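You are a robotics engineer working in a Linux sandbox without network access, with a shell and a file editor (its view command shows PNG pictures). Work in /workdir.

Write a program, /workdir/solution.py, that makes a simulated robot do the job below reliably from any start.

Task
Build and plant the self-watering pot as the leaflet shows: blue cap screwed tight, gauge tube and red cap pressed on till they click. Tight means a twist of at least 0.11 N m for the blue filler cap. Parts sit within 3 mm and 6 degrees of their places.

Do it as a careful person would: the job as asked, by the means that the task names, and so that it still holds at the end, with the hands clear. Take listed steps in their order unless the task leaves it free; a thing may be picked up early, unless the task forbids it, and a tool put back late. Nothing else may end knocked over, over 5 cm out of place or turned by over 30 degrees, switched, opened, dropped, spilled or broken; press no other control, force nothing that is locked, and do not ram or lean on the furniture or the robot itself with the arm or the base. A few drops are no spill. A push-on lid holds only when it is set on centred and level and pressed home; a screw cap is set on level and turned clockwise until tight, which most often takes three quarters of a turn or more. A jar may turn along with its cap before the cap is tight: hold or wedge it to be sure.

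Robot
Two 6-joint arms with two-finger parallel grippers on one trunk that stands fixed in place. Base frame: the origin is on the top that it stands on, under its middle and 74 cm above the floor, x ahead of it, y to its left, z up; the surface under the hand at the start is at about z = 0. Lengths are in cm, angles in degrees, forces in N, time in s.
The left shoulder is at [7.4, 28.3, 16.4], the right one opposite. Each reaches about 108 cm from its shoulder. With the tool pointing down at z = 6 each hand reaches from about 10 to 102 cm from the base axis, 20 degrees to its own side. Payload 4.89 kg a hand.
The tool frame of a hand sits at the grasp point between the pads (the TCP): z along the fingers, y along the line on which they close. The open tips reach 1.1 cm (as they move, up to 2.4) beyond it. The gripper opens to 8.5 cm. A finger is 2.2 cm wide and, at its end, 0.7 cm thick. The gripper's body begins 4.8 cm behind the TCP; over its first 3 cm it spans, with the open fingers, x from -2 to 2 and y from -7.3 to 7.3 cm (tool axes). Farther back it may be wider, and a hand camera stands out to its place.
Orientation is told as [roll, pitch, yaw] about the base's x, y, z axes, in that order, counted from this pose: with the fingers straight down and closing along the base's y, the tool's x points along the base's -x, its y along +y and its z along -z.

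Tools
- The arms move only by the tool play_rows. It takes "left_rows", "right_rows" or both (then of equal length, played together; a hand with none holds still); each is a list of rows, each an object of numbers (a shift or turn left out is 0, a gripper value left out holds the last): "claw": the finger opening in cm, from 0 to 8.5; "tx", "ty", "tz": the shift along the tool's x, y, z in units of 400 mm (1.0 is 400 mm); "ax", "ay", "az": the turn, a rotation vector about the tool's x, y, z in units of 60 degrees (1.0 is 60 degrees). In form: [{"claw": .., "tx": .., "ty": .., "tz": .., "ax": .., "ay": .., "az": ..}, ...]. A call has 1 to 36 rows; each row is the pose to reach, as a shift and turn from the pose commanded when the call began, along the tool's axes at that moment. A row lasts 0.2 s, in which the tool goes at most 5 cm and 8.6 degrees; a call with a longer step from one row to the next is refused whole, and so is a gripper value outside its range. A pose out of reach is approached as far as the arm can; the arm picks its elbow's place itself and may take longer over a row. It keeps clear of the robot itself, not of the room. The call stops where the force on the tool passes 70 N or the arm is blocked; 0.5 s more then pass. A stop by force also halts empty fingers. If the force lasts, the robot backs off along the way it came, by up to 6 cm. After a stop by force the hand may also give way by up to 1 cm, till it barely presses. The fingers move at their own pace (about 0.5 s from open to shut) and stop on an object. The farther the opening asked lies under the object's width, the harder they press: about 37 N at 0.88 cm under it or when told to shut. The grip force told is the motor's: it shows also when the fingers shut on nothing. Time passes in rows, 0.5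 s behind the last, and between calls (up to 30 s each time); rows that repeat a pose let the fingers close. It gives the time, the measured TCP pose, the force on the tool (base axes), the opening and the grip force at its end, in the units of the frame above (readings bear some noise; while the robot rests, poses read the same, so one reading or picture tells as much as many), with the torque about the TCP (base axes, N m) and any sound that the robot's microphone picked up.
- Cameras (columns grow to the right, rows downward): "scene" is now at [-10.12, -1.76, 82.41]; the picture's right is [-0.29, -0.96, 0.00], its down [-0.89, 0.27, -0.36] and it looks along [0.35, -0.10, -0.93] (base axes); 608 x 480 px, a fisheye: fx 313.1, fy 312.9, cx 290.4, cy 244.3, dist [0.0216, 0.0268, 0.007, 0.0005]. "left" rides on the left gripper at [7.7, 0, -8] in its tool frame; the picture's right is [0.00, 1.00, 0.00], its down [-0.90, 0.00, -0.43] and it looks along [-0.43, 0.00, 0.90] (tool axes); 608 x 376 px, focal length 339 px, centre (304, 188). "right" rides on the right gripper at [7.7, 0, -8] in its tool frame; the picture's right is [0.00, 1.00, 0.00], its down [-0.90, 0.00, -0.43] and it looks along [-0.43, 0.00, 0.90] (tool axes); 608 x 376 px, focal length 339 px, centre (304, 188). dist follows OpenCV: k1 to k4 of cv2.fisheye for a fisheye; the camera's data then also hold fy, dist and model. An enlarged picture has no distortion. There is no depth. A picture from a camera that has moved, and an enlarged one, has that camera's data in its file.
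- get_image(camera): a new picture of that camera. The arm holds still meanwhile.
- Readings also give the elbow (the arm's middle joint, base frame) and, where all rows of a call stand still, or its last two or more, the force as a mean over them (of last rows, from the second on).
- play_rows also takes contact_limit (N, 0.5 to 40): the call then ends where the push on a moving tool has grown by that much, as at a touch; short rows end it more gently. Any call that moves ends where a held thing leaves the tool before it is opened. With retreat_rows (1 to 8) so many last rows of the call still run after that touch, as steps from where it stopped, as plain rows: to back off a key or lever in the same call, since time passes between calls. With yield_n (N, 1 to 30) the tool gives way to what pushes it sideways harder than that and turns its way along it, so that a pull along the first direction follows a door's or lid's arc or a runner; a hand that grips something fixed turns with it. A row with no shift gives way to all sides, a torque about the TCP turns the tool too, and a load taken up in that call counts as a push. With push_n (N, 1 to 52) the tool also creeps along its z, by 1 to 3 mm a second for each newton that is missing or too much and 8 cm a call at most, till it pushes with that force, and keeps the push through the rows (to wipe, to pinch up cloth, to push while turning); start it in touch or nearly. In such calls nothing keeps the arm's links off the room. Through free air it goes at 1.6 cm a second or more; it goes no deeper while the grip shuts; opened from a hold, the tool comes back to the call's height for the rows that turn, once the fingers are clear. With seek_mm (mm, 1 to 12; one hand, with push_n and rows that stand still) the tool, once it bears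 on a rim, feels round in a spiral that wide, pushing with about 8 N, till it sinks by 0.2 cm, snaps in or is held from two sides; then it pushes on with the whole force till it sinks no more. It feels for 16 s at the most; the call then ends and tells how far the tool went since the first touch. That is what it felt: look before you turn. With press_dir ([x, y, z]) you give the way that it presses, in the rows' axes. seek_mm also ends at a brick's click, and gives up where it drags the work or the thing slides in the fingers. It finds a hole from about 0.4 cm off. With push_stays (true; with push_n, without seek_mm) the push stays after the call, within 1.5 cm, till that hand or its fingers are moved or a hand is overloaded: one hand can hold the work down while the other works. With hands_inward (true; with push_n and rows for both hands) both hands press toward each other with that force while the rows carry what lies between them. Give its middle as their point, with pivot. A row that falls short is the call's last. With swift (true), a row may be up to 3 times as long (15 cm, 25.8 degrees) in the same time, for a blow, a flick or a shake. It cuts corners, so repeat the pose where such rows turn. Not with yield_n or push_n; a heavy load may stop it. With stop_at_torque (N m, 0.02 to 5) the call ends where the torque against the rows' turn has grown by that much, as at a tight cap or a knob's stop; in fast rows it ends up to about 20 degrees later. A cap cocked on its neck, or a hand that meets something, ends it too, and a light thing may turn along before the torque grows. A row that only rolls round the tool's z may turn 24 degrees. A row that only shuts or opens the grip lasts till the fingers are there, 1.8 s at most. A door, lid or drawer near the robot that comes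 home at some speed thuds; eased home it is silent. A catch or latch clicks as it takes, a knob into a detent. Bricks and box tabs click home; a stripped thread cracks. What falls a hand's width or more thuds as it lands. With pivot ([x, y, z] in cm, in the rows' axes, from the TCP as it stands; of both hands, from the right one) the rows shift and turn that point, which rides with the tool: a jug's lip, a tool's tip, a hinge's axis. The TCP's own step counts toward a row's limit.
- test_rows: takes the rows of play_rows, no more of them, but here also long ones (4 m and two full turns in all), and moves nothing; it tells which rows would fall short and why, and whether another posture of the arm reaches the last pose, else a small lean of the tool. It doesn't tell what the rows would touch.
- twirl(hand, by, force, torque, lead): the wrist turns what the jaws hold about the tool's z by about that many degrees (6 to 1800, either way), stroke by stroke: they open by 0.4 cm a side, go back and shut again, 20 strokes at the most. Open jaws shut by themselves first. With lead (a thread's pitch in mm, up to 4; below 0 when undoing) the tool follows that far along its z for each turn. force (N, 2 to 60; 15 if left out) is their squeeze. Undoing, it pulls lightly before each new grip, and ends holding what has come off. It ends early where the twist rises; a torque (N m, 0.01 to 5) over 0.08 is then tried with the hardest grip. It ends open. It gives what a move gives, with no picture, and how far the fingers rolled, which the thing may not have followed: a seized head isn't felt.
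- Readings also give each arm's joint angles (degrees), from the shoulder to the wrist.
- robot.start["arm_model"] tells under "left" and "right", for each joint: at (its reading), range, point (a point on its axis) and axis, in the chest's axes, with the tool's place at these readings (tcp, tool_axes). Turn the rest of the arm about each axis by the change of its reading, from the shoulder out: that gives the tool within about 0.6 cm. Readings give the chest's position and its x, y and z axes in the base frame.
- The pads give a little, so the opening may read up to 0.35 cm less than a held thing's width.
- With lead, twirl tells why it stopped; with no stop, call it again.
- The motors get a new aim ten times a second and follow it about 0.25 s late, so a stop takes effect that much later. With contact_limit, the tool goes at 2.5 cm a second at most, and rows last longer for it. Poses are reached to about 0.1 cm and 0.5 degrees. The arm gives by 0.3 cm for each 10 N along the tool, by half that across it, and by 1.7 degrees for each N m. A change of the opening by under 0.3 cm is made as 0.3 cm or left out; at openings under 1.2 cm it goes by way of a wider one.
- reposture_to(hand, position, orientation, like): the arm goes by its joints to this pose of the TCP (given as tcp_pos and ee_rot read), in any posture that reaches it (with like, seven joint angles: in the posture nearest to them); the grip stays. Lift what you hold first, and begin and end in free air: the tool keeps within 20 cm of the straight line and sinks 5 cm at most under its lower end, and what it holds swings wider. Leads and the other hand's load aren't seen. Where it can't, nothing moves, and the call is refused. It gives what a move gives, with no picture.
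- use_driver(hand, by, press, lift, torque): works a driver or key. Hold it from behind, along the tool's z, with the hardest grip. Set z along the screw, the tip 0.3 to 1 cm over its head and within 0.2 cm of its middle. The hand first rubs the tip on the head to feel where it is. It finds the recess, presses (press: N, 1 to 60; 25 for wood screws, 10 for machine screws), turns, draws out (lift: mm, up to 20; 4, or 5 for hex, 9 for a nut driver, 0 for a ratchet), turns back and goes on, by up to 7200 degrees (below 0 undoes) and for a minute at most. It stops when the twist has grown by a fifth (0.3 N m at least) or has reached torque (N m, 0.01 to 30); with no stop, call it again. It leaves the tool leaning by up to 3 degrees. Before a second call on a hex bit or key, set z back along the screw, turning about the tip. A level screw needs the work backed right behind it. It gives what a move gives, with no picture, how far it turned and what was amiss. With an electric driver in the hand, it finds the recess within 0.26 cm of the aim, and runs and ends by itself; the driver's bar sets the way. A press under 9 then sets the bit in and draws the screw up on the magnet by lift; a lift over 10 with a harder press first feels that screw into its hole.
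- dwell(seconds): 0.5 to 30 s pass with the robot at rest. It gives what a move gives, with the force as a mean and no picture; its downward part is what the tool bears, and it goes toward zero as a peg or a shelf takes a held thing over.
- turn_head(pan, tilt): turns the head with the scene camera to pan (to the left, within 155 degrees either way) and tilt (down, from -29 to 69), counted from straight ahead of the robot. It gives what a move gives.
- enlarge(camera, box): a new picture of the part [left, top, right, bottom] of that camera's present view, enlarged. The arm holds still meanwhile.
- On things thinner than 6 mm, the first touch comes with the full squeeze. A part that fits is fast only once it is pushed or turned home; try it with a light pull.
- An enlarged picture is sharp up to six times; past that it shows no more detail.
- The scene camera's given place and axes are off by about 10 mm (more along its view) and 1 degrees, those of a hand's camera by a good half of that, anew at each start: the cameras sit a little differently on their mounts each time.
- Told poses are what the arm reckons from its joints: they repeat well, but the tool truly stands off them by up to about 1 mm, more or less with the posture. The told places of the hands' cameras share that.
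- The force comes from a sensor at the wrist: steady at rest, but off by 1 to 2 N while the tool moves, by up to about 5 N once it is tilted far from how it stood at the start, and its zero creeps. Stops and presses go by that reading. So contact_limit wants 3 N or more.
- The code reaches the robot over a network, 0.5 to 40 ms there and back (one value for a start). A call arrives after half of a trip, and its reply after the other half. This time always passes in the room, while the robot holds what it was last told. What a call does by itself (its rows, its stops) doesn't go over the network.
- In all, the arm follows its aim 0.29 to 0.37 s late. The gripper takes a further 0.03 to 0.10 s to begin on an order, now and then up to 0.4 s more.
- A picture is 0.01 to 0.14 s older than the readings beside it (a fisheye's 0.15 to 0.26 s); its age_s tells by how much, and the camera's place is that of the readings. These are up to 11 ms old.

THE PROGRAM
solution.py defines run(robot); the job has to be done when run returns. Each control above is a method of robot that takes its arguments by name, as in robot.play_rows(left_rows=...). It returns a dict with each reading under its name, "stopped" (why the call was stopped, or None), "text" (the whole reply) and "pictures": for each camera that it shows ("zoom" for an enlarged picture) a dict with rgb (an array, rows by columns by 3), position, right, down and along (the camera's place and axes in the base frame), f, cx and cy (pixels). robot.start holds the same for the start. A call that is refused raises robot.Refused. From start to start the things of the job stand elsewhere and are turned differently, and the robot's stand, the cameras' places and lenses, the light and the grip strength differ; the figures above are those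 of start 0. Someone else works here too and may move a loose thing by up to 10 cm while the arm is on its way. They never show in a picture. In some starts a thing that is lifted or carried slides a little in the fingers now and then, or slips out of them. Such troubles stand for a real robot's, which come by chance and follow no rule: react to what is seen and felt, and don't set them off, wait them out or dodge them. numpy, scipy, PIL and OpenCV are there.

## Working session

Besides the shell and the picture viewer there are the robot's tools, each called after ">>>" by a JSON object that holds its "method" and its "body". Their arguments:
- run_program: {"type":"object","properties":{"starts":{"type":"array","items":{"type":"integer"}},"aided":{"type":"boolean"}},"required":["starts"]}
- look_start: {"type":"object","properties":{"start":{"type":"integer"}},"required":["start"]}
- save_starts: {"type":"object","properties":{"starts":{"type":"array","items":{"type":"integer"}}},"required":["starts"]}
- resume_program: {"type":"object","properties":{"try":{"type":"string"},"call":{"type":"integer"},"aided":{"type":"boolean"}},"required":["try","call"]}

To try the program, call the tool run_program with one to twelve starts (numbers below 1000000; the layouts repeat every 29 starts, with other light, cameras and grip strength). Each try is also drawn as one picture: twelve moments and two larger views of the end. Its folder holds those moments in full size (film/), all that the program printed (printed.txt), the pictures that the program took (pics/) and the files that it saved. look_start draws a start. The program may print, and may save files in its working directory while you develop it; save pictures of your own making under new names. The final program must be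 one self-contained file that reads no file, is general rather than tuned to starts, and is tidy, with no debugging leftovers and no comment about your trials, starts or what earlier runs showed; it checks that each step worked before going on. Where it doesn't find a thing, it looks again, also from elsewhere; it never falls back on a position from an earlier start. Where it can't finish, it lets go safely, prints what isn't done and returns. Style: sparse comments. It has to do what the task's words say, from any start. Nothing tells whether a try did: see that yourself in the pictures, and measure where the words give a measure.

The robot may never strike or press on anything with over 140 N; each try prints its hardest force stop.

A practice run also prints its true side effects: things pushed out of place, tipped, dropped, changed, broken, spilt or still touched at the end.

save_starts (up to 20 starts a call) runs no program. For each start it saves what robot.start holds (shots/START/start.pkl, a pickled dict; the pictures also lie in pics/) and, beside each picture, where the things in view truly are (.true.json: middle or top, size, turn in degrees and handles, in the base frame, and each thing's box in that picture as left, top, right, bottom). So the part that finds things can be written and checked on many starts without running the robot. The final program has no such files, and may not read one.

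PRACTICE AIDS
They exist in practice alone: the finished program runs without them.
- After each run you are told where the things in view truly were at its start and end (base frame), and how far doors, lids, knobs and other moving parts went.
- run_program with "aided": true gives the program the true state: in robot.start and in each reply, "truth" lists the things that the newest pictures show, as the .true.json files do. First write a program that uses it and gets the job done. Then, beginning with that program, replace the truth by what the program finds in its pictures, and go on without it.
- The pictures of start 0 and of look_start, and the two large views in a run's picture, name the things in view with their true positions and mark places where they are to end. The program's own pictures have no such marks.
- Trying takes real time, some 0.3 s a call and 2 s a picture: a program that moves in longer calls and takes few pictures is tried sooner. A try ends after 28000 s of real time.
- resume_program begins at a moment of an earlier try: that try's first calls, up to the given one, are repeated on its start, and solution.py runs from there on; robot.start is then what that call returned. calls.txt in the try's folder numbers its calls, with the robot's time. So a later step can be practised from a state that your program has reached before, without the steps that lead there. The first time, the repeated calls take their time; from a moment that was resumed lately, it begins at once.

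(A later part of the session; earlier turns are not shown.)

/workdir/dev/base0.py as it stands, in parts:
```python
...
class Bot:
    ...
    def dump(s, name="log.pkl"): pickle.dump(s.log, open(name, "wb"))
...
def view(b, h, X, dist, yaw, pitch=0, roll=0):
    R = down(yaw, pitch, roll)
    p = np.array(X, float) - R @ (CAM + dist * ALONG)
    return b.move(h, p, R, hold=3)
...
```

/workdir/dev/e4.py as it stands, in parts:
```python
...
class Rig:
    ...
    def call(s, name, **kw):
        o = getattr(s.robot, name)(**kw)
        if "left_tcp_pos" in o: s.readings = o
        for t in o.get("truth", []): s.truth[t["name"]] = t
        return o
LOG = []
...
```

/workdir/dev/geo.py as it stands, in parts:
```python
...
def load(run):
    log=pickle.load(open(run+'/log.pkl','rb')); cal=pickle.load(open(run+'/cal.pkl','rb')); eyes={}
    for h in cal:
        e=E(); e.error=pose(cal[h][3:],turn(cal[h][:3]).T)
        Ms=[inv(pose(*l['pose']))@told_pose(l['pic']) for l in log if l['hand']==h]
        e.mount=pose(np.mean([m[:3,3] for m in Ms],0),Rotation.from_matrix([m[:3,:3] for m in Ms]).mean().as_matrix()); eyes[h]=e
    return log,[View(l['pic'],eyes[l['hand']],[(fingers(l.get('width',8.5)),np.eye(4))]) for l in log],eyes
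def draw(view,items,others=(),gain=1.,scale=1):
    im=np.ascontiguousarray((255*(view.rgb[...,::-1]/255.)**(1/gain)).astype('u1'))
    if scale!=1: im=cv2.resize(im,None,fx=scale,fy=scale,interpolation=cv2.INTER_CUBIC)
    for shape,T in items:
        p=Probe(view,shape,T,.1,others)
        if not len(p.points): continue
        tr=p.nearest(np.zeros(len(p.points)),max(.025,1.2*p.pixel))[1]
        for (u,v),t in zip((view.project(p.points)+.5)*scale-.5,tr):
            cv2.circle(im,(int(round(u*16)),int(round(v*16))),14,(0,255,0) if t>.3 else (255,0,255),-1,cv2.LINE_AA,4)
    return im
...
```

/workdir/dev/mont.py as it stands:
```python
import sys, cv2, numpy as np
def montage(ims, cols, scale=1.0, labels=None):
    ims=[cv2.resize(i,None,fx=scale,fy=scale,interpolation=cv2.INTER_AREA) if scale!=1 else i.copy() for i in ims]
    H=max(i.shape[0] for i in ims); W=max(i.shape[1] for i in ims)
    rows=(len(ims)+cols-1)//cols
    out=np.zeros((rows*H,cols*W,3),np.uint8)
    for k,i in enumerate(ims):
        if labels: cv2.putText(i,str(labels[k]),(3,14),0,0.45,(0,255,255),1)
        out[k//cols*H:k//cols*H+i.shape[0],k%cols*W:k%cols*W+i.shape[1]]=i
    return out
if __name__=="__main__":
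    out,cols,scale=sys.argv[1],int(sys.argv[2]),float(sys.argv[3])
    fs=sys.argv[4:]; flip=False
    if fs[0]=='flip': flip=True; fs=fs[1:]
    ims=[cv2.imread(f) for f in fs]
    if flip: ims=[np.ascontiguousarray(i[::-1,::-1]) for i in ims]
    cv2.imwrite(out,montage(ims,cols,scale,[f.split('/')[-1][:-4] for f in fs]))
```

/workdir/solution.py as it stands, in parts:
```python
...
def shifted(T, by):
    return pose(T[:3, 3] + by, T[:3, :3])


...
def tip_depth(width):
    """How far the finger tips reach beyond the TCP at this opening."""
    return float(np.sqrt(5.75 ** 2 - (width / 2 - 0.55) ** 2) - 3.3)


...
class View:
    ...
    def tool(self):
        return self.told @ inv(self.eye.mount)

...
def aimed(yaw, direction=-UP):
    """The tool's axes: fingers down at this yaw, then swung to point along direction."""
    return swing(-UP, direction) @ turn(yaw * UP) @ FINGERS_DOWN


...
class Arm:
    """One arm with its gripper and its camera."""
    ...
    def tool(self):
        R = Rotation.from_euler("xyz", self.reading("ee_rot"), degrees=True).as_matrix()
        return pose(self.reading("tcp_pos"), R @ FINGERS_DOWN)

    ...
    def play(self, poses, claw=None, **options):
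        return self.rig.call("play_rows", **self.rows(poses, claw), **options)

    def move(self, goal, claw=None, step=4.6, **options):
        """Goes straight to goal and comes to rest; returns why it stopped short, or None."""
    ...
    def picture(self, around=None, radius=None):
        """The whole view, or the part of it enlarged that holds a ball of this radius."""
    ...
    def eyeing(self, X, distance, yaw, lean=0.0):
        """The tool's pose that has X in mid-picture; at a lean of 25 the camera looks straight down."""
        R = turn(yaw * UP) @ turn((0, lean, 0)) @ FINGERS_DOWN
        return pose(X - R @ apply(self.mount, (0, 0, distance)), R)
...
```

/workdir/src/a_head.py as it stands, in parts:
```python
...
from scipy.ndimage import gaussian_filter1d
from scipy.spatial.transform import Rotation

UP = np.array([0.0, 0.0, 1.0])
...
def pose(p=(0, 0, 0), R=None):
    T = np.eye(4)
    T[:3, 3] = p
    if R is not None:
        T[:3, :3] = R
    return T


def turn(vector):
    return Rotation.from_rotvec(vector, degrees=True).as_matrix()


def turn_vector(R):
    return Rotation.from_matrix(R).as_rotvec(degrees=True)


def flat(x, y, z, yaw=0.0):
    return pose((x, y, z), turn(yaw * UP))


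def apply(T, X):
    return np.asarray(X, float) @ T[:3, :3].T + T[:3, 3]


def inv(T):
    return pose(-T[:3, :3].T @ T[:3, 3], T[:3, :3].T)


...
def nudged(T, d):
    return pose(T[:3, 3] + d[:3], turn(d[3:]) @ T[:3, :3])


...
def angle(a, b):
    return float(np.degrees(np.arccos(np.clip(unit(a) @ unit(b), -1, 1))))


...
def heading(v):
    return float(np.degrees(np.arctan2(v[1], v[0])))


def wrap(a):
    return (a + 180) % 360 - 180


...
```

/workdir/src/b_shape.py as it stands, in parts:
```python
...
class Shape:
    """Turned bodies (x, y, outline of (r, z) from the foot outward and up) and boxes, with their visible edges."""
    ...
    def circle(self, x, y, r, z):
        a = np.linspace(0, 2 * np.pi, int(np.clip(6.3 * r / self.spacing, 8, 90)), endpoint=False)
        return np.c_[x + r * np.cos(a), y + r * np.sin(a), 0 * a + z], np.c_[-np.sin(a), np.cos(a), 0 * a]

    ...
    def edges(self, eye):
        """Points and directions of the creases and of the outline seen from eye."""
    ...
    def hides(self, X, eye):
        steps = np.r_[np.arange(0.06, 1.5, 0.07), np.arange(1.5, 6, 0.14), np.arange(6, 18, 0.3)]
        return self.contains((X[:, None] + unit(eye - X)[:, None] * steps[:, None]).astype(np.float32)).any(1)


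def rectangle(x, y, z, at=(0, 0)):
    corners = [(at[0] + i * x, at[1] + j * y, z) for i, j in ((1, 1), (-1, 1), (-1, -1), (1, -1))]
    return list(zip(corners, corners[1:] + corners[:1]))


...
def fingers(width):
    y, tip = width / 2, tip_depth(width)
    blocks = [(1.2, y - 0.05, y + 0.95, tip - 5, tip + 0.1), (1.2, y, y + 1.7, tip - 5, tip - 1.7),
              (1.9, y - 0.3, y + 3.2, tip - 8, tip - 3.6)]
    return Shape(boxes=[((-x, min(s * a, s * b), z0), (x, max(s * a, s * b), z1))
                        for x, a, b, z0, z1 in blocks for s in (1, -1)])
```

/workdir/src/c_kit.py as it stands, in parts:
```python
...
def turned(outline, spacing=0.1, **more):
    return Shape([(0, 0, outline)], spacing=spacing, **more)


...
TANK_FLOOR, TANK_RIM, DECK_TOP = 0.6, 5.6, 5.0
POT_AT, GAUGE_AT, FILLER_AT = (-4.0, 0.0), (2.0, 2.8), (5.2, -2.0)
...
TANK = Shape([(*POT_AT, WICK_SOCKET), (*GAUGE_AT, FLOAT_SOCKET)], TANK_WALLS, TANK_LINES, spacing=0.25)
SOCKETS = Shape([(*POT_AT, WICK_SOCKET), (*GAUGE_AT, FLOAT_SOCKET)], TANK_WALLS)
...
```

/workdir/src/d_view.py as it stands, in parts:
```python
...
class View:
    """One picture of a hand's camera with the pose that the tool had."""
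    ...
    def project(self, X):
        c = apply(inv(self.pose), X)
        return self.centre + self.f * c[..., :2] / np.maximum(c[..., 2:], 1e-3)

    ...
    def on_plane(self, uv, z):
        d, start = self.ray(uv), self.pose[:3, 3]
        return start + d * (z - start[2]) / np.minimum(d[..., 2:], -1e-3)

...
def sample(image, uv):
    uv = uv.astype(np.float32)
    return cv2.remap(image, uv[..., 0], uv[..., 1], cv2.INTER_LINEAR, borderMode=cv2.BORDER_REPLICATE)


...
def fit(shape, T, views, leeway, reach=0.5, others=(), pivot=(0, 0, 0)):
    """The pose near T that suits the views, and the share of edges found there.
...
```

>>> {"method": "run_program", "body": {"starts": [1,3,8,10,17,21,22,24,26,27], "aided": true}}

```text
start 1: the program ran to its end; ended at 50 s after 39 calls; force stops 0; side effects: none; picture: runs/007_start1/film.png
truly, at the start (base frame, cm): pot tank middle [29.4, -0.5, 2.8], turned -120.0 degrees; yellow float middle [23.0, 32.0, 4.2], turned -90.0 degrees; grey deck middle [34.9, 24.9, 2.1], turned 40.0 degrees; green strainer middle [28.5, -39.4, 1.7], turned -143.0 degrees; black inner pot middle [36.0, -21.0, 2.6], turned -90.0 degrees; baby alocasia middle [35.3, -31.0, 4.5], turned -90.0 degrees; clear gauge tube middle [23.0, 25.5, 2.9], turned -90.0 degrees; red gauge cap middle [29.9, -22.9, 1.1], turned 128.0 degrees; self-watering pot leaflet middle [55.5, 3.0, 13.3], turned -90.0 degrees; tube plug middle [49.3, -57.0, 0.7], turned 90.0 degrees; tube plug middle [49.3, -58.9, 0.7], turned 90.0 degrees; teal planter tray middle [30.0, -26.0, 0.8], turned -90.0 degrees; tube plug middle [49.3, -60.8, 0.7], turned 90.0 degrees; tube plug middle [49.3, -62.7, 0.7], turned 90.0 degrees; blue planter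 tray middle [30.0, 32.0, 0.8], turned -90.0 degrees
truly, at the end (base frame, cm): pot tank middle [29.4, -0.5, 2.8], turned -120.0 degrees; yellow float middle [23.0, 32.0, 4.2], turned -90.0 degrees; grey deck middle [34.9, 24.9, 2.1], turned 40.0 degrees; green strainer middle [28.5, -39.4, 1.7], turned -143.0 degrees; black inner pot middle [36.0, -21.0, 2.6], turned -90.0 degrees; baby alocasia middle [35.3, -31.0, 4.5], turned -90.0 degrees; blue filler cap middle [20.2, -42.9, 1.2], turned -124.0 degrees; clear gauge tube middle [23.0, 25.5, 2.9], turned -90.0 degrees; red gauge cap middle [29.9, -22.9, 1.1], turned 128.0 degrees; blue planter tray middle [30.0, 32.0, 0.8], turned -90.0 degrees; teal planter tray middle [30.0, -26.0, 0.8], turned -90.0 degrees; self-watering pot leaflet middle [55.5, 3.0, 13.3], turned -90.0 degrees

start 3: the program ran to its end; ended at 52 s after 39 calls; force stops 0; side effects: none; picture: runs/007_start3/film.png
truly, at the start (base frame, cm): pot tank middle [36.6, 1.8, 2.8], turned -97.0 degrees; grey deck middle [32.3, 32.9, 1.8], turned -101.0 degrees; green strainer middle [22.0, -10.2, 1.7], turned 119.0 degrees; black inner pot middle [35.0, -21.8, 2.6], turned -91.0 degrees; baby alocasia middle [34.1, -31.8, 4.5], turned -91.0 degrees; blue filler cap middle [26.5, -36.0, 1.6], turned 35.0 degrees; red gauge cap middle [26.9, -9.5, 0.7], turned -31.0 degrees; self-watering pot leaflet middle [55.5, 3.0, 13.3], turned -90.0 degrees; blue planter tray middle [30.0, 32.0, 0.8], turned -90.0 degrees; teal planter tray middle [28.9, -26.6, 0.8], turned -91.0 degrees
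truly, at the end (base frame, cm): pot tank middle [36.6, 1.8, 2.8], turned -97.0 degrees; clay wick middle [23.0, 38.0, 1.8], turned -90.0 degrees; yellow float middle [23.0, 32.0, 4.2], turned -90.0 degrees; grey deck middle [32.3, 32.9, 1.8], turned -101.0 degrees; green strainer middle [22.0, -10.2, 1.7], turned 119.0 degrees; black inner pot middle [35.0, -21.8, 2.6], turned -91.0 degrees; baby alocasia middle [34.1, -31.8, 4.5], turned -91.0 degrees; blue filler cap middle [26.5, -36.0, 1.6], turned 35.0 degrees; clear gauge tube middle [23.0, 25.5, 2.9], turned -90.0 degrees; red gauge cap middle [26.9, -9.5, 0.7], turned -31.0 degrees; blue planter tray middle [30.0, 32.0, 0.8], turned -90.0 degrees; teal planter tray middle [28.9, -26.6, 0.8], turned -91.0 degrees; self-watering pot leaflet middle [55.5, 3.0, 13.3], turned -90.0 degrees

start 8: the program ran to its end; ended at 52 s after 39 calls; force stops 0; side effects: none; picture: runs/007_start8/film.png
truly, at the start (base frame, cm): pot tank middle [37.0, 8.0, 2.8], turned 95.0 degrees; grey deck middle [49.5, 34.1, 2.3], turned 12.0 degrees; green strainer middle [32.9, -30.9, 2.1], turned -96.0 degrees; black inner pot middle [41.0, -21.0, 2.6], turned -90.0 degrees; baby alocasia middle [40.3, -31.0, 4.5], turned -90.0 degrees; blue filler cap middle [27.6, -45.8, 1.2], turned 114.0 degrees; clear gauge tube middle [28.0, 25.5, 2.9], turned -90.0 degrees; red gauge cap middle [24.3, -36.5, 1.1], turned -70.0 degrees; self-watering pot leaflet middle [60.5, 3.0, 13.3], turned -90.0 degrees; teal planter tray middle [35.0, -26.0, 0.8], turned -90.0 degrees; blue planter tray middle [35.0, 32.0, 0.8], turned -90.0 degrees
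truly, at the end (base frame, cm): pot tank middle [37.0, 8.0, 2.8], turned 95.0 degrees; grey deck middle [49.5, 34.1, 2.3], turned 12.0 degrees; green strainer middle [32.9, -30.9, 2.1], turned -96.0 degrees; black inner pot middle [41.0, -21.0, 2.6], turned -90.0 degrees; baby alocasia middle [40.3, -31.0, 4.5], turned -90.0 degrees; blue filler cap middle [27.6, -45.8, 1.2], turned 114.0 degrees; clear gauge tube middle [28.0, 25.5, 2.9], turned -90.0 degrees; red gauge cap middle [24.3, -36.5, 1.1], turned -70.0 degrees; blue planter tray middle [35.0, 32.0, 0.8], turned -90.0 degrees; teal planter tray middle [35.0, -26.0, 0.8], turned -90.0 degrees; blue towel middle [26.9, 57.0, 2.0], its own corners [[25.0, 57.3, 0.1], [18.5, 52.8, 1.2], [35.0, 51.6, 1.5], [41.3, 53.4, 0.1]], 21% lying open; self-watering pot leaflet middle [60.5, 3.0, 13.3], turned -90.0 degrees

start 10: the program ran to its end; ended at 52 s after 39 calls; force stops 0; side effects: none; picture: runs/007_start10/film.png
truly, at the start (base frame, cm): pot tank middle [35.5, -5.3, 2.8], turned -38.0 degrees; grey deck middle [39.2, 31.1, 2.0], turned 167.0 degrees; green strainer middle [28.2, -33.0, 2.1], turned 163.0 degrees; black inner pot middle [41.0, -26.0, 2.6], turned -90.0 degrees; baby alocasia middle [40.3, -36.0, 4.5], turned -90.0 degrees; blue filler cap middle [34.5, -26.4, 1.6], turned 104.0 degrees; self-watering pot leaflet middle [60.7, -6.2, 13.3], turned -89.0 degrees; tube plug middle [54.3, -62.0, 0.7], turned 90.0 degrees; tube plug middle [54.3, -63.9, 0.7], turned 90.0 degrees; blue planter tray middle [35.0, 27.0, 0.8], turned -90.0 degrees; teal planter tray middle [35.0, -31.0, 0.8], turned -90.0 degrees
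truly, at the end (base frame, cm): pot tank middle [35.5, -5.3, 2.8], turned -38.0 degrees; grey deck middle [39.2, 31.1, 2.0], turned 167.0 degrees; green strainer middle [28.2, -33.0, 2.1], turned 163.0 degrees; black inner pot middle [41.0, -26.0, 2.6], turned -90.0 degrees; baby alocasia middle [40.3, -36.0, 4.5], turned -90.0 degrees; blue filler cap middle [34.5, -26.4, 1.6], turned 104.0 degrees; red gauge cap middle [23.5, -39.9, 1.1], turned -20.0 degrees; teal planter tray middle [35.0, -31.0, 0.8], turned -90.0 degrees; blue planter tray middle [35.0, 27.0, 0.8], turned -90.0 degrees; blue towel middle [26.9, 52.0, 2.0], its own corners [[25.0, 52.3, 0.1], [18.5, 47.8, 1.2], [35.0, 46.6, 1.5], [41.3, 48.4, 0.1]], 21% lying open; self-watering pot leaflet middle [60.7, -6.2, 13.3], turned -89.0 degrees

start 17: the program ran to its end; ended at 53 s after 39 calls; force stops 0; side effects: none; picture: runs/007_start17/film.png
truly, at the start (base frame, cm): pot tank middle [24.7, 0.4, 2.8], turned 96.0 degrees; grey deck middle [42.6, 33.4, 2.2], turned 177.0 degrees; black inner pot middle [36.0, -21.0, 2.6], turned -90.0 degrees; baby alocasia middle [35.3, -31.0, 4.5], turned -90.0 degrees; blue filler cap middle [28.2, -15.3, 1.6], turned -137.0 degrees; red gauge cap middle [29.9, -25.1, 1.1], turned 9.0 degrees; self-watering pot leaflet middle [56.4, 3.5, 13.3], turned -91.0 degrees; teal planter tray middle [30.0, -26.0, 0.8], turned -90.0 degrees; blue planter tray middle [29.7, 30.7, 0.8], turned -89.0 degrees; tube plug middle [49.3, -57.0, 0.7], turned 90.0 degrees
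truly, at the end (base frame, cm): pot tank middle [24.7, 0.4, 2.8], turned 96.0 degrees; yellow float middle [22.7, 30.6, 4.2], turned -89.0 degrees; grey deck middle [42.6, 33.4, 2.2], turned 177.0 degrees; green strainer middle [20.0, -44.8, 1.7], turned 150.0 degrees; black inner pot middle [36.0, -21.0, 2.6], turned -90.0 degrees; baby alocasia middle [35.3, -31.0, 4.5], turned -90.0 degrees; blue filler cap middle [28.2, -15.3, 1.6], turned -137.0 degrees; clear gauge tube middle [22.9, 24.1, 2.9], turned -89.0 degrees; red gauge cap middle [29.9, -25.1, 1.1], turned 9.0 degrees; teal planter tray middle [30.0, -26.0, 0.8], turned -90.0 degrees; blue planter tray middle [29.7, 30.7, 0.8], turned -89.0 degrees; self-watering pot leaflet middle [56.4, 3.5, 13.3], turned -91.0 degrees

start 21: the program ran to its end; ended at 52 s after 39 calls; force stops 0; side effects: none; picture: runs/007_start21/film.png
truly, at the start (base frame, cm): pot tank middle [27.3, 7.8, 2.8], turned 149.0 degrees; yellow float middle [23.0, 32.0, 4.2], turned -90.0 degrees; grey deck middle [33.2, 35.4, 1.9], turned -178.0 degrees; black inner pot middle [36.0, -21.0, 2.6], turned -90.0 degrees; baby alocasia middle [35.3, -31.0, 4.5], turned -90.0 degrees; blue filler cap middle [20.8, -31.8, 1.6], turned 88.0 degrees; clear gauge tube middle [23.0, 25.5, 2.9], turned -90.0 degrees; red gauge cap middle [29.7, -42.1, 0.7], turned -143.0 degrees; self-watering pot leaflet middle [55.8, 4.5, 13.3], turned -91.0 degrees; teal planter tray middle [30.0, -26.0, 0.8], turned -90.0 degrees; blue planter tray middle [30.0, 32.0, 0.8], turned -90.0 degrees
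truly, at the end (base frame, cm): pot tank middle [27.3, 7.8, 2.8], turned 149.0 degrees; yellow float middle [23.0, 32.0, 4.2], turned -90.0 degrees; grey deck middle [33.2, 35.4, 1.9], turned -178.0 degrees; green strainer middle [20.3, -44.3, 1.7], turned -177.0 degrees; black inner pot middle [36.0, -21.0, 2.6], turned -90.0 degrees; baby alocasia middle [35.3, -31.0, 4.5], turned -90.0 degrees; blue filler cap middle [20.8, -31.8, 1.6], turned 88.0 degrees; clear gauge tube middle [23.0, 25.5, 2.9], turned -90.0 degrees; red gauge cap middle [29.7, -42.1, 0.7], turned -143.0 degrees; blue planter tray middle [30.0, 32.0, 0.8], turned -90.0 degrees; teal planter tray middle [30.0, -26.0, 0.8], turned -90.0 degrees; self-watering pot leaflet middle [55.8, 4.5, 13.3], turned -91.0 degrees

start 22: the program ran to its end; ended at 53 s after 39 calls; force stops 0; side effects: none; picture: runs/007_start22/film.png
truly, at the start (base frame, cm): pot tank middle [33.0, 5.0, 2.8], turned 175.0 degrees; yellow float middle [28.0, 32.0, 4.2], turned -90.0 degrees; grey deck middle [38.7, 36.3, 2.0], turned 113.0 degrees; green strainer middle [29.9, -9.2, 1.7], turned 162.0 degrees; black inner pot middle [41.0, -21.0, 2.6], turned -90.0 degrees; baby alocasia middle [40.3, -31.0, 4.5], turned -90.0 degrees; blue filler cap middle [33.8, -17.2, 1.6], turned 150.0 degrees; clear gauge tube middle [28.0, 25.5, 2.9], turned -90.0 degrees; red gauge cap middle [26.4, -28.2, 1.1], turned -77.0 degrees; self-watering pot leaflet middle [61.3, 4.4, 13.3], turned -90.0 degrees; teal planter tray middle [35.0, -26.0, 0.8], turned -90.0 degrees; blue planter tray middle [35.0, 32.0, 0.8], turned -90.0 degrees
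truly, at the end (base frame, cm): pot tank middle [33.0, 5.0, 2.8], turned 175.0 degrees; yellow float middle [28.0, 32.0, 4.2], turned -90.0 degrees; grey deck middle [38.7, 36.3, 2.0], turned 113.0 degrees; green strainer middle [29.9, -9.2, 1.7], turned 162.0 degrees; black inner pot middle [41.0, -21.0, 2.6], turned -90.0 degrees; baby alocasia middle [40.3, -31.0, 4.5], turned -90.0 degrees; blue filler cap middle [33.8, -17.2, 1.6], turned 150.0 degrees; clear gauge tube middle [28.0, 25.5, 2.9], turned -90.0 degrees; red gauge cap middle [26.4, -28.2, 1.1], turned -77.0 degrees; blue planter tray middle [35.0, 32.0, 0.8], turned -90.0 degrees; teal planter tray middle [35.0, -26.0, 0.8], turned -90.0 degrees; self-watering pot leaflet middle [61.3, 4.4, 13.3], turned -90.0 degrees; blue towel middle [26.9, 57.0, 2.0], its own corners [[25.0, 57.3, 0.1], [18.5, 52.8, 1.2], [35.0, 51.6, 1.5], [41.3, 53.4, 0.1]], 21% lying open

start 24: the program ran to its end; ended at 52 s after 39 calls; force stops 0; side effects: none; picture: runs/007_start24/film.png
truly, at the start (base frame, cm): pot tank middle [38.5, 4.6, 2.8], turned -15.0 degrees; grey deck middle [48.9, 35.1, 2.4], turned -8.0 degrees; green strainer middle [33.1, -25.4, 2.1], turned -16.0 degrees; black inner pot middle [41.0, -21.0, 2.6], turned -90.0 degrees; baby alocasia middle [40.3, -31.0, 4.5], turned -90.0 degrees; blue filler cap middle [34.9, -36.2, 1.6], turned 24.0 degrees; red gauge cap middle [25.7, -9.3, 0.7], turned 73.0 degrees; self-watering pot leaflet middle [61.4, 2.0, 13.3], turned -90.0 degrees; blue planter tray middle [35.0, 32.0, 0.8], turned -90.0 degrees; teal planter tray middle [35.0, -26.0, 0.8], turned -90.0 degrees
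truly, at the end (base frame, cm): pot tank middle [38.5, 4.6, 2.8], turned -15.0 degrees; grey deck middle [48.9, 35.1, 2.4], turned -8.0 degrees; green strainer middle [33.1, -25.4, 2.1], turned -16.0 degrees; black inner pot middle [41.0, -21.0, 2.6], turned -90.0 degrees; baby alocasia middle [40.3, -31.0, 4.5], turned -90.0 degrees; blue filler cap middle [34.9, -36.2, 1.6], turned 24.0 degrees; clear gauge tube middle [28.0, 25.5, 2.9], turned -90.0 degrees; red gauge cap middle [25.7, -9.3, 0.7], turned 73.0 degrees; teal planter tray middle [35.0, -26.0, 0.8], turned -90.0 degrees; blue planter tray middle [35.0, 32.0, 0.8], turned -90.0 degrees; blue towel middle [26.9, 57.0, 2.0], its own corners [[25.0, 57.3, 0.1], [18.5, 52.8, 1.2], [35.0, 51.6, 1.5], [41.3, 53.4, 0.1]], 21% lying open

start 26: the program ran to its end; ended at 52 s after 39 calls; force stops 0; side effects: none; picture: runs/007_start26/film.png
truly, at the start (base frame, cm): pot tank middle [31.9, -0.4, 2.8], turned -149.0 degrees; grey deck middle [41.0, 35.6, 2.0], turned -85.0 degrees; green strainer middle [31.9, -19.5, 2.1], turned 134.0 degrees; black inner pot middle [41.0, -21.0, 2.6], turned -90.0 degrees; baby alocasia middle [40.3, -31.0, 4.5], turned -90.0 degrees; blue filler cap middle [34.8, -45.2, 1.2], turned -32.0 degrees; clear gauge tube middle [28.0, 25.5, 2.9], turned -90.0 degrees; red gauge cap middle [23.2, -33.4, 1.1], turned -76.0 degrees; self-watering pot leaflet middle [60.8, 3.2, 13.3], turned -90.0 degrees; blue planter tray middle [35.0, 32.0, 0.8], turned -90.0 degrees; teal planter tray middle [35.0, -26.0, 0.8], turned -90.0 degrees
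truly, at the end (base frame, cm): pot tank middle [31.9, -0.4, 2.8], turned -149.0 degrees; grey deck middle [41.0, 35.6, 2.0], turned -85.0 degrees; green strainer middle [31.9, -19.5, 2.1], turned 134.0 degrees; black inner pot middle [41.0, -21.0, 2.6], turned -90.0 degrees; baby alocasia middle [40.3, -31.0, 4.5], turned -90.0 degrees; blue filler cap middle [34.8, -45.2, 1.2], turned -32.0 degrees; clear gauge tube middle [28.0, 25.5, 2.9], turned -90.0 degrees; red gauge cap middle [23.2, -33.4, 1.1], turned -76.0 degrees; blue planter tray middle [35.0, 32.0, 0.8], turned -90.0 degrees; teal planter tray middle [35.0, -26.0, 0.8], turned -90.0 degrees; blue towel middle [26.9, 57.0, 2.0], its own corners [[25.0, 57.3, 0.1], [18.5, 52.8, 1.2], [35.0, 51.6, 1.5], [41.3, 53.4, 0.1]], 21% lying open; self-watering pot leaflet middle [60.8, 3.2, 13.3], turned -90.0 degrees

start 27: the program ran to its end; ended at 53 s after 39 calls; force stops 0; side effects: none; picture: runs/007_start27/film.png
truly, at the start (base frame, cm): pot tank middle [31.0, 2.7, 2.8], turned -135.0 degrees; grey deck middle [43.0, 35.0, 2.1], turned -131.0 degrees; green strainer middle [33.7, -32.8, 2.1], turned 54.0 degrees; black inner pot middle [41.0, -21.0, 2.6], turned -90.0 degrees; baby alocasia middle [40.3, -31.0, 4.5], turned -90.0 degrees; blue filler cap middle [23.3, -43.7, 1.2], turned -86.0 degrees; red gauge cap middle [30.7, -21.7, 1.1], turned 85.0 degrees; teal planter tray middle [35.0, -26.0, 0.8], turned -90.0 degrees; self-watering pot leaflet middle [61.2, -0.7, 13.3], turned -91.0 degrees; blue planter tray middle [35.0, 32.0, 0.8], turned -90.0 degrees; tube plug middle [54.3, -57.0, 0.7], turned 90.0 degrees
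truly, at the end (base frame, cm): pot tank middle [31.0, 2.7, 2.8], turned -135.0 degrees; yellow float middle [28.0, 32.0, 4.2], turned -90.0 degrees; grey deck middle [43.0, 35.0, 2.1], turned -131.0 degrees; green strainer middle [33.7, -32.8, 2.1], turned 54.0 degrees; black inner pot middle [41.0, -21.0, 2.6], turned -90.0 degrees; baby alocasia middle [40.3, -31.0, 4.5], turned -90.0 degrees; blue filler cap middle [23.3, -43.7, 1.2], turned -86.0 degrees; clear gauge tube middle [28.0, 25.5, 2.9], turned -90.0 degrees; red gauge cap middle [30.7, -21.7, 1.1], turned 85.0 degrees; blue planter tray middle [35.0, 32.0, 0.8], turned -90.0 degrees; teal planter tray middle [35.0, -26.0, 0.8], turned -90.0 degrees; blue towel middle [26.9, 57.0, 2.0], its own corners [[25.0, 57.3, 0.1], [18.5, 52.8, 1.2], [35.0, 51.6, 1.5], [41.3, 53.4, 0.1]], 21% lying open
```

```bash
cd /workdir
cat runs/007_start*/printed.txt; cd dev; python3 - <<'EOF'
import pickle,glob,cv2,numpy as np
from mont import montage
ims=[]
for s in (1,8,17,22,24,27):
    log=pickle.load(open(f'../runs/007_start{s}/log.pkl','rb'))
    ims+=[np.ascontiguousarray(log[i]['pic']['rgb'][...,::-1]) for i in (0,2,1)]
cv2.imwrite('/tmp/m.png',montage(ims,3,.8))
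EOF
```

```text
(no output)
```

View /tmp/m.png

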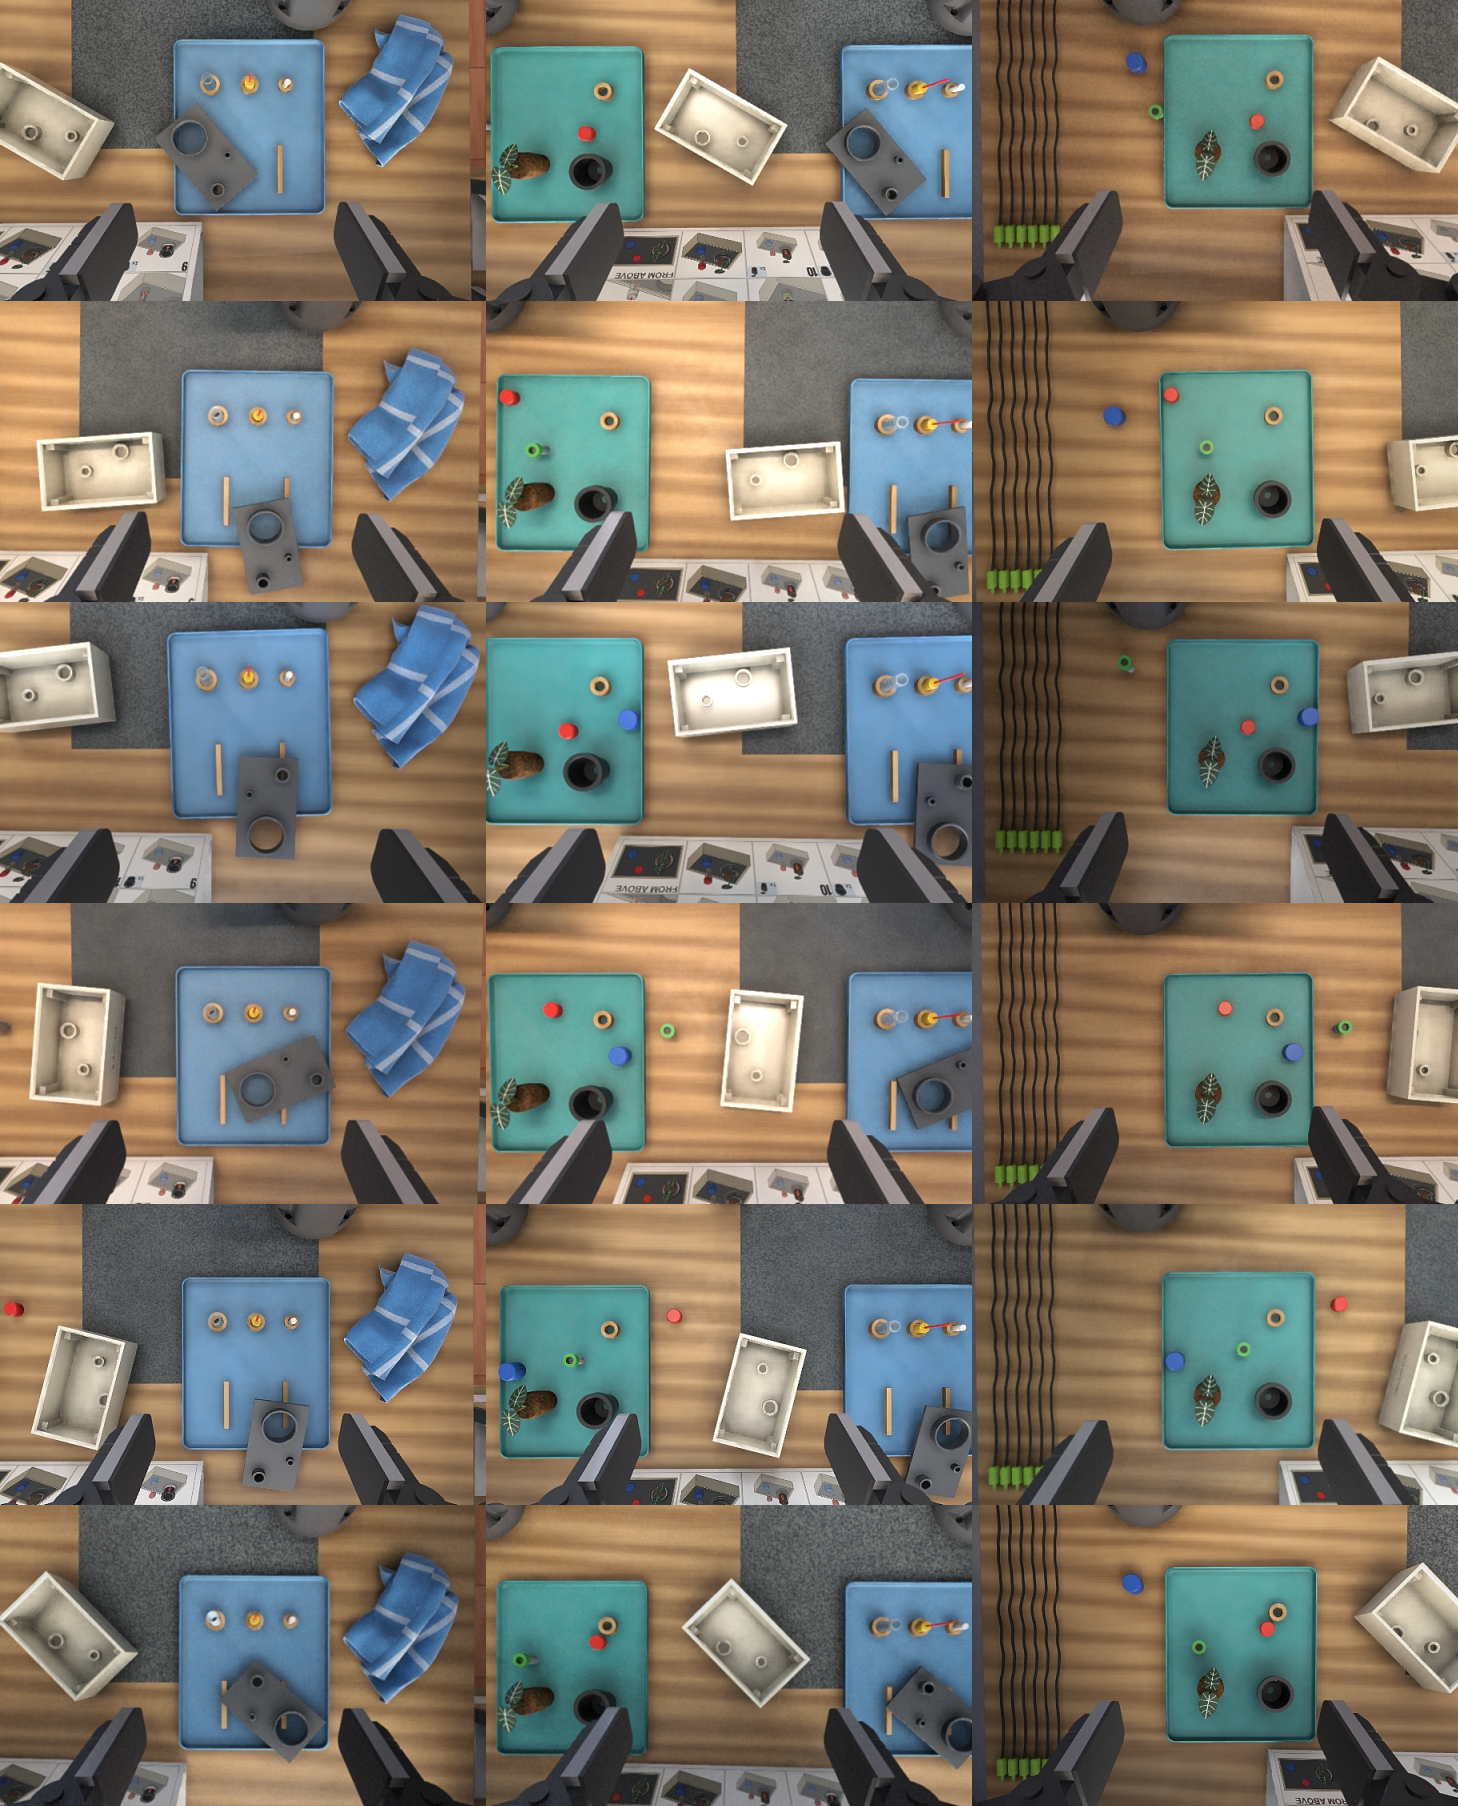

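```bash
cd /workdir/src; cat > e_find.py <<'EOF'


# ---------------------------------------------------------------- finding things

class Plan:
    """A picture laid flat on level planes, to search it for outlines seen from above."""

    def __init__(self, view, cell):
        self.view, self.cell, self.layers = view, cell, {}
        corners = view.on_plane(np.array([[0, 0], [1, 0], [0, 1], [1, 1]]) * view.size, 0)[:, :2]
        self.corner = np.maximum(corners.min(0), TABLE[0])
        far = np.maximum(np.minimum(corners.max(0), TABLE[1]), self.corner + 1)
        self.grid = np.stack(np.meshgrid(*(np.arange(a, b, cell) for a, b in zip(self.corner, far))), -1)

    def layer(self, z):
        """Edge directions at height z, as the cosine and sine of twice their angle."""
        if z not in self.layers:
            uv = self.view.project(np.dstack([self.grid, np.full(self.grid.shape[:2], z)]))
            blur = max(0.5, 0.4 * self.cell * self.view.f / self.view.pose[2, 3])
            image = sample(cv2.GaussianBlur(np.log(self.view.rgb.astype(np.float32) + 30), (0, 0), blur), uv)
            gx, gy = (cv2.Sobel(image, -1, i, 1 - i, scale=0.33) for i in (1, 0))
            xx, yy, xy = (gx * gx).sum(-1), (gy * gy).sum(-1), (gx * gy).sum(-1)
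            inside = ((uv > 2) & (uv < self.view.size - 3)).all(-1)
            weight = inside / (xx + yy + 0.15 ** 2)
            self.layers[z] = [cv2.GaussianBlur((m * weight).astype(np.float32), (0, 0), 0.7) for m in (xx - yy, 2 * xy)]
        return self.layers[z]

    def search(self, shape, rest, yaws=(0,), count=4, apart=1.0):
        """The likeliest poses of a shape that lies as rest does, turned by one of the yaws."""
        above = apply(inv(rest), 1e3 * UP)
        local, along = shape.edges(above)
        seen = shape.clear | ~shape.hides(local, above)
        X, along = apply(rest, local[seen]), along[seen] @ rest[:3, :3].T
        level = np.hypot(along[:, 0], along[:, 1]) > 0.7
        X, along = X[level], along[level]
        heights = np.round(X[:, 2].max() - np.round(X[:, 2].max() - X[:, 2]), 1)
        half = int(np.hypot(X[:, 0], X[:, 1]).max() / self.cell) + 2
        best, which = np.full(self.grid.shape[:2], -1.0), np.zeros(self.grid.shape[:2])
        for yaw in yaws:
            cells = np.rint((X @ turn(yaw * UP).T)[:, :2] / self.cell).astype(int) + half
            double = 2 * (np.arctan2(along[:, 1], along[:, 0]) + np.radians(yaw))
            score = 0
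            for z in np.unique(heights):
                for image, wave in zip(self.layer(z), (np.cos, np.sin)):
                    kernel = np.zeros((2 * half + 1,) * 2, np.float32)
                    np.add.at(kernel, tuple(cells[heights == z].T[::-1]), -wave(double[heights == z]) / len(X))
                    score = score + cv2.filter2D(image, -1, kernel, borderType=cv2.BORDER_CONSTANT)
            which[score > best] = yaw
            best = np.maximum(best, score)
        found = []
        for _ in range(count):
            row, column = np.unravel_index(best.argmax(), best.shape)
            found.append((float(best[row, column]), flat(*self.grid[row, column], 0, which[row, column]) @ rest))
            cv2.circle(best, (int(column), int(row)), int(apart / self.cell), -1, -1)
        return found


def fit_tank(view, T, leeway=(0.5, 0.5, 0.03, 0, 0, 2), reach=1.0):
    """Fits the empty tank and tells its ends apart by the sockets."""
    T, quality = fit(TANK, T, [view], leeway, reach)
    ways = [T, T @ flat(0, 0, 0, 180)]
    T = max(ways, key=lambda way: fit(SOCKETS, way, [view], (0.1, 0.1, 0, 0, 0, 0), 0.3)[1])
    return fit(TANK, T, [view], np.array(leeway) / 4, 0.15)


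def camera_error(arm, views, tank):
    """Solves for how the camera truly sits on its mount from views of the tank; also gives the misfit."""
    marks = np.array([a for a, _ in rectangle(8.3, 5, TANK_RIM)] + [(*POT_AT, 1.7), (*GAUGE_AT, 1.8)])
    seen = [apply(inv(view.pose) @ fit_tank(view, tank, (0.5, 0.5, 0.4, 0.7, 0.7, 1.5), 1.3)[0], marks) for view in views]

    def unpack(x):
        return pose(x[:3], turn(x[3:6])), nudged(tank, np.r_[x[6:8], 0, 0, 0, x[8]])

    def misfit(x):
        error, T = unpack(x)
        expected = [apply(inv(view.told @ error) @ T, marks) for view in views]
        return np.ravel([(a[:, :2] / a[:, 2:] - b[:, :2] / b[:, 2:]) * b[:, 2:] for a, b in zip(expected, seen)])

    solved = least_squares(lambda x: np.r_[misfit(x), 0.03 * x[:6]], np.zeros(9))
    return *unpack(solved.x), float(np.abs(misfit(solved.x)).max())
EOF
sed -i 's/^from scipy.spatial.transform import Rotation/from scipy.optimize import least_squares\nfrom scipy.spatial.transform import Rotation/' a_head.py
cat >> c_kit.py <<'EOF'
TRAY = Shape(lines=rectangle(14.5, 12.5, 1.6) + rectangle(14.2, 12.2, 1.6), spacing=0.5)
HOLDERS = {bore: turned([(bore + 0.62, 0), (bore + 0.62, h), (bore + 0.1, h), (bore, h - 0.1), (bore, 0)])
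           for bore, h in ((0.58, 0.9), (0.88, 1.0), (0.98, 1.2))}
TRAY_FLOOR = 0.4
TABLE = np.array([(8.0, -62.0), (66.0, 62.0)])
EOF
cd ../dev; cat > lib.py <<'EOF'
import pickle, sys, glob, time
src=''.join(open(f).read() for f in sorted(glob.glob('/workdir/src/*.py')))
exec(src)
from mont import montage
_g=open('/workdir/dev/geo.py').read(); exec(_g[_g.index('def draw'):])
class E:
    def __init__(s,m): s.mount=m; s.error=np.eye(4)
def load(run):
    log=pickle.load(open(run+'/log.pkl','rb')); eyes={l['hand']:E(l['mount']) for l in log}
    return log,[View(l['pic'],eyes[l['hand']],[(fingers(l['width']),np.eye(4))]) for l in log],eyes
EOF
cat > t1.py <<'EOF'
from lib import *
for s in (1,3,8,10,17,21,22,24,26,27):
    run=f'../runs/007_start{s}'; log,V,eyes=load(run); truth=pickle.load(open(run+'/truth.pkl','rb')); out={}
    for h in ('left','right'):
        t0=time.time()
        get=lambda tag:[v for l,v in zip(log,V) if l['tag']==tag and l['hand']==h]
        v=get('mid')[0]
        c=Plan(v,.25).search(TANK,np.eye(4),range(0,180,3),2,6)
        T,q=fit_tank(v,c[0][1],(.5,.5,.4,.7,.7,2))
        T=flat(*T[:2,3],0,heading(T[:3,0])); t1=time.time()
        err,T2,mis=camera_error(eyes[h],get('calz'),T); eyes[h].error=err; out[h]=err
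        tt=truth['pot tank']
        print(s,h[0],np.round([c[0][0],c[1][0],q],2),'err',err[:3,3].round(2),turn_vector(err[:3,:3]).round(2),'mis %.3f'%mis,'tank',(T2[:2,3]-tt['centre'][:2]).round(2),round(wrap(heading(T2[:3,0])-tt['yaw']),2),'t %.1f %.1f'%(t1-t0,time.time()-t1))
    pickle.dump(out,open(run+'/err.pkl','wb'))
EOF
python3 t1.py
```

```text
1 l [0.63 0.39 0.73] err [ 0.2   0.2  -0.11] [ 0.66  0.46 -0.17] mis 0.023 tank [-0.2  -0.13] -0.04 t 1.7 0.8
1 r [0.62 0.4  0.71] err [-0.1   0.5  -0.54] [-0.13  0.26 -0.15] mis 0.022 tank [-0.01 -0.02] -0.11 t 1.3 0.8
3 l [0.62 0.41 0.76] err [-0.29 -0.51  0.36] [ 0.07 -0.24  0.03] mis 0.014 tank [-0.09 -0.  ] -0.25 t 1.5 0.7
3 r [0.62 0.42 0.76] err [ 0.44 -0.32 -0.64] [ 0.07 -0.32 -0.37] mis 0.015 tank [ 0.04 -0.01] -0.31 t 1.5 0.9
8 l [0.69 0.39 0.69] err [-0.46 -0.15  0.2 ] [ 0.11  0.25 -0.13] mis 0.025 tank [-0.    0.08] -0.55 t 1.3 0.9
8 r [0.71 0.37 0.73] err [ 0.07 -0.41  0.55] [0.2  0.34 0.76] mis 0.036 tank [-0.03  0.03] 0.0 t 1.4 0.9
10 l [0.6  0.39 0.65] err [ 0.05  0.04 -0.51] [0.1  0.68 0.3 ] mis 0.020 tank [-0.07 -0.02] 0.14 t 1.3 0.8
10 r [0.6  0.39 0.68] err [0.05 0.27 0.38] [-0.39 -0.15  0.21] mis 0.016 tank [-0.02 -0.03] 0.32 t 1.4 0.7
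17 l [0.54 0.41 0.49] err [ 0.43 -0.73  1.  ] [-1.46 -0.62  1.3 ] mis 0.445 tank [0.37 0.13] -1.24 t 1.2 0.6
17 r [0.66 0.37 0.67] err [-0.4  -0.27 -0.1 ] [-0.24 -0.12 -0.47] mis 0.019 tank [-0.04  0.1 ] 0.25 t 1.3 0.6
21 l [0.69 0.4  0.73] err [0.14 0.66 0.04] [ 0.02 -0.05 -0.33] mis 0.035 tank [0.03 0.04] -0.75 t 1.6 0.9
21 r [0.68 0.41 0.7 ] err [0.1  0.27 0.16] [ 0.33 -0.29  0.02] mis 0.016 tank [0.02 0.03] -1.41 t 1.4 0.8
22 l [0.68 0.42 0.71] err [ 0.33 -0.22  0.96] [-0.66  0.15 -0.13] mis 0.039 tank [0.05 0.09] -0.28 t 1.8 0.6
22 r [0.69 0.42 0.74] err [ 0.04  0.   -0.4 ] [ 0.14 -0.05  0.13] mis 0.026 tank [0.01 0.  ] -0.13 t 1.9 0.6
24 l [0.6  0.39 0.76] err [-0.06 -0.27 -0.96] [ 0.44 -0.21  0.16] mis 0.024 tank [0.03 0.02] 0.51 t 2.2 0.6
24 r [0.61 0.37 0.72] err [ 0.   -0.26  0.63] [-0.22 -0.07  0.12] mis 0.015 tank [ 0.13 -0.07] 0.6 t 2.3 0.6
26 l [0.64 0.4  0.75] err [ 0.02 -0.41  0.02] [-0.34 -0.11  0.08] mis 0.021 tank [-0.09  0.03] -0.15 t 1.7 0.6
26 r [0.64 0.41 0.77] err [-0.25  0.07 -0.05] [ 0.1  -0.15 -0.18] mis 0.011 tank [0. 0.] -0.42 t 2.0 0.6
27 l [0.64 0.41 0.71] err [ 0.04  0.06 -0.36] [ 0.28 -0.01 -0.14] mis 0.032 tank [ 0.02 -0.06] -0.56 t 1.9 0.6
27 r [0.64 0.4  0.74] err [ 1.18  0.26 -0.12] [-0.37 -2.72  2.44] mis 0.246 tank [-0.33  0.16] -3.19 t 1.5 0.9
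```

```bash
cd /workdir/dev; sed -n '1,/^LOG = \[\]/p' e4.py > rig0.py; cat > e5.py <<'EOF'
def run(robot):
    rig = Rig(robot); L, R = Arm(rig, "left"), Arm(rig, "right")
    def snap(a, tag, *k):
        v = a.picture(*k)
        LOG.append(dict(tag=tag, hand=a.name, pic=dict(rgb=v.rgb, f=v.f, cx=v.centre[0] + .5, cy=v.centre[1] + .5, position=v.told[:3, 3], right=v.told[:3, 0], down=v.told[:3, 1], along=v.told[:3, 2]), pose=(a.tool[:3, 3], a.tool[:3, :3]), width=a.width, mount=a.mount, other=R.tool, ow=R.width))
    def go(a, T, **k):
        r = a.move(T, **k)
        if r: print(a.name, T[:3, 3].round(1), r)
    for a in (L, R): go(a, shifted(a.tool, (0, 0, 37 - a.tool[2, 3])))
    go(R, pose((38, -18, 22), aimed(-90)))
    go(L, L.eyeing(np.array([38, -18, 28]), 42, -90, -62))
    for yaw, w in ((90, 8.5), (90, 6), (90, 3), (90, 1), (0, 3)):
        go(R, pose((38, -18, 22), aimed(yaw if yaw == 0 else -90)), claw=w); rig.call("dwell", seconds=1)
        snap(L, "grip", np.array([38, -18, 29]), 11); snap(R, "own")
    go(L, pose((40, 30, 35), aimed(0)))
    for w in (8.5, 6, 3, 0):
        go(R, pose((26, -3, tip_depth(w) + 6), aimed(0)), claw=w); go(R, pose((26, -3, tip_depth(w) + .8), aimed(0)))
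        T = R.tool
        o = R.play([shifted(T, (0, 0, -.05 * i)) for i in range(1, 30)], contact_limit=3)
        print(w, R.width, o["stopped"], R.tool[2, 3] - tip_depth(R.width), o["right_contact_force"])
    print(o["text"]); print(o.keys())
    go(R, shifted(R.tool, (0, 0, 10)))
    pickle.dump(LOG, open("log.pkl", "wb"))
EOF
cat ../src/{a_head,b_shape,c_kit,d_view,f_arm}.py rig0.py e5.py > ../solution.py
```

```text
(no output)
```

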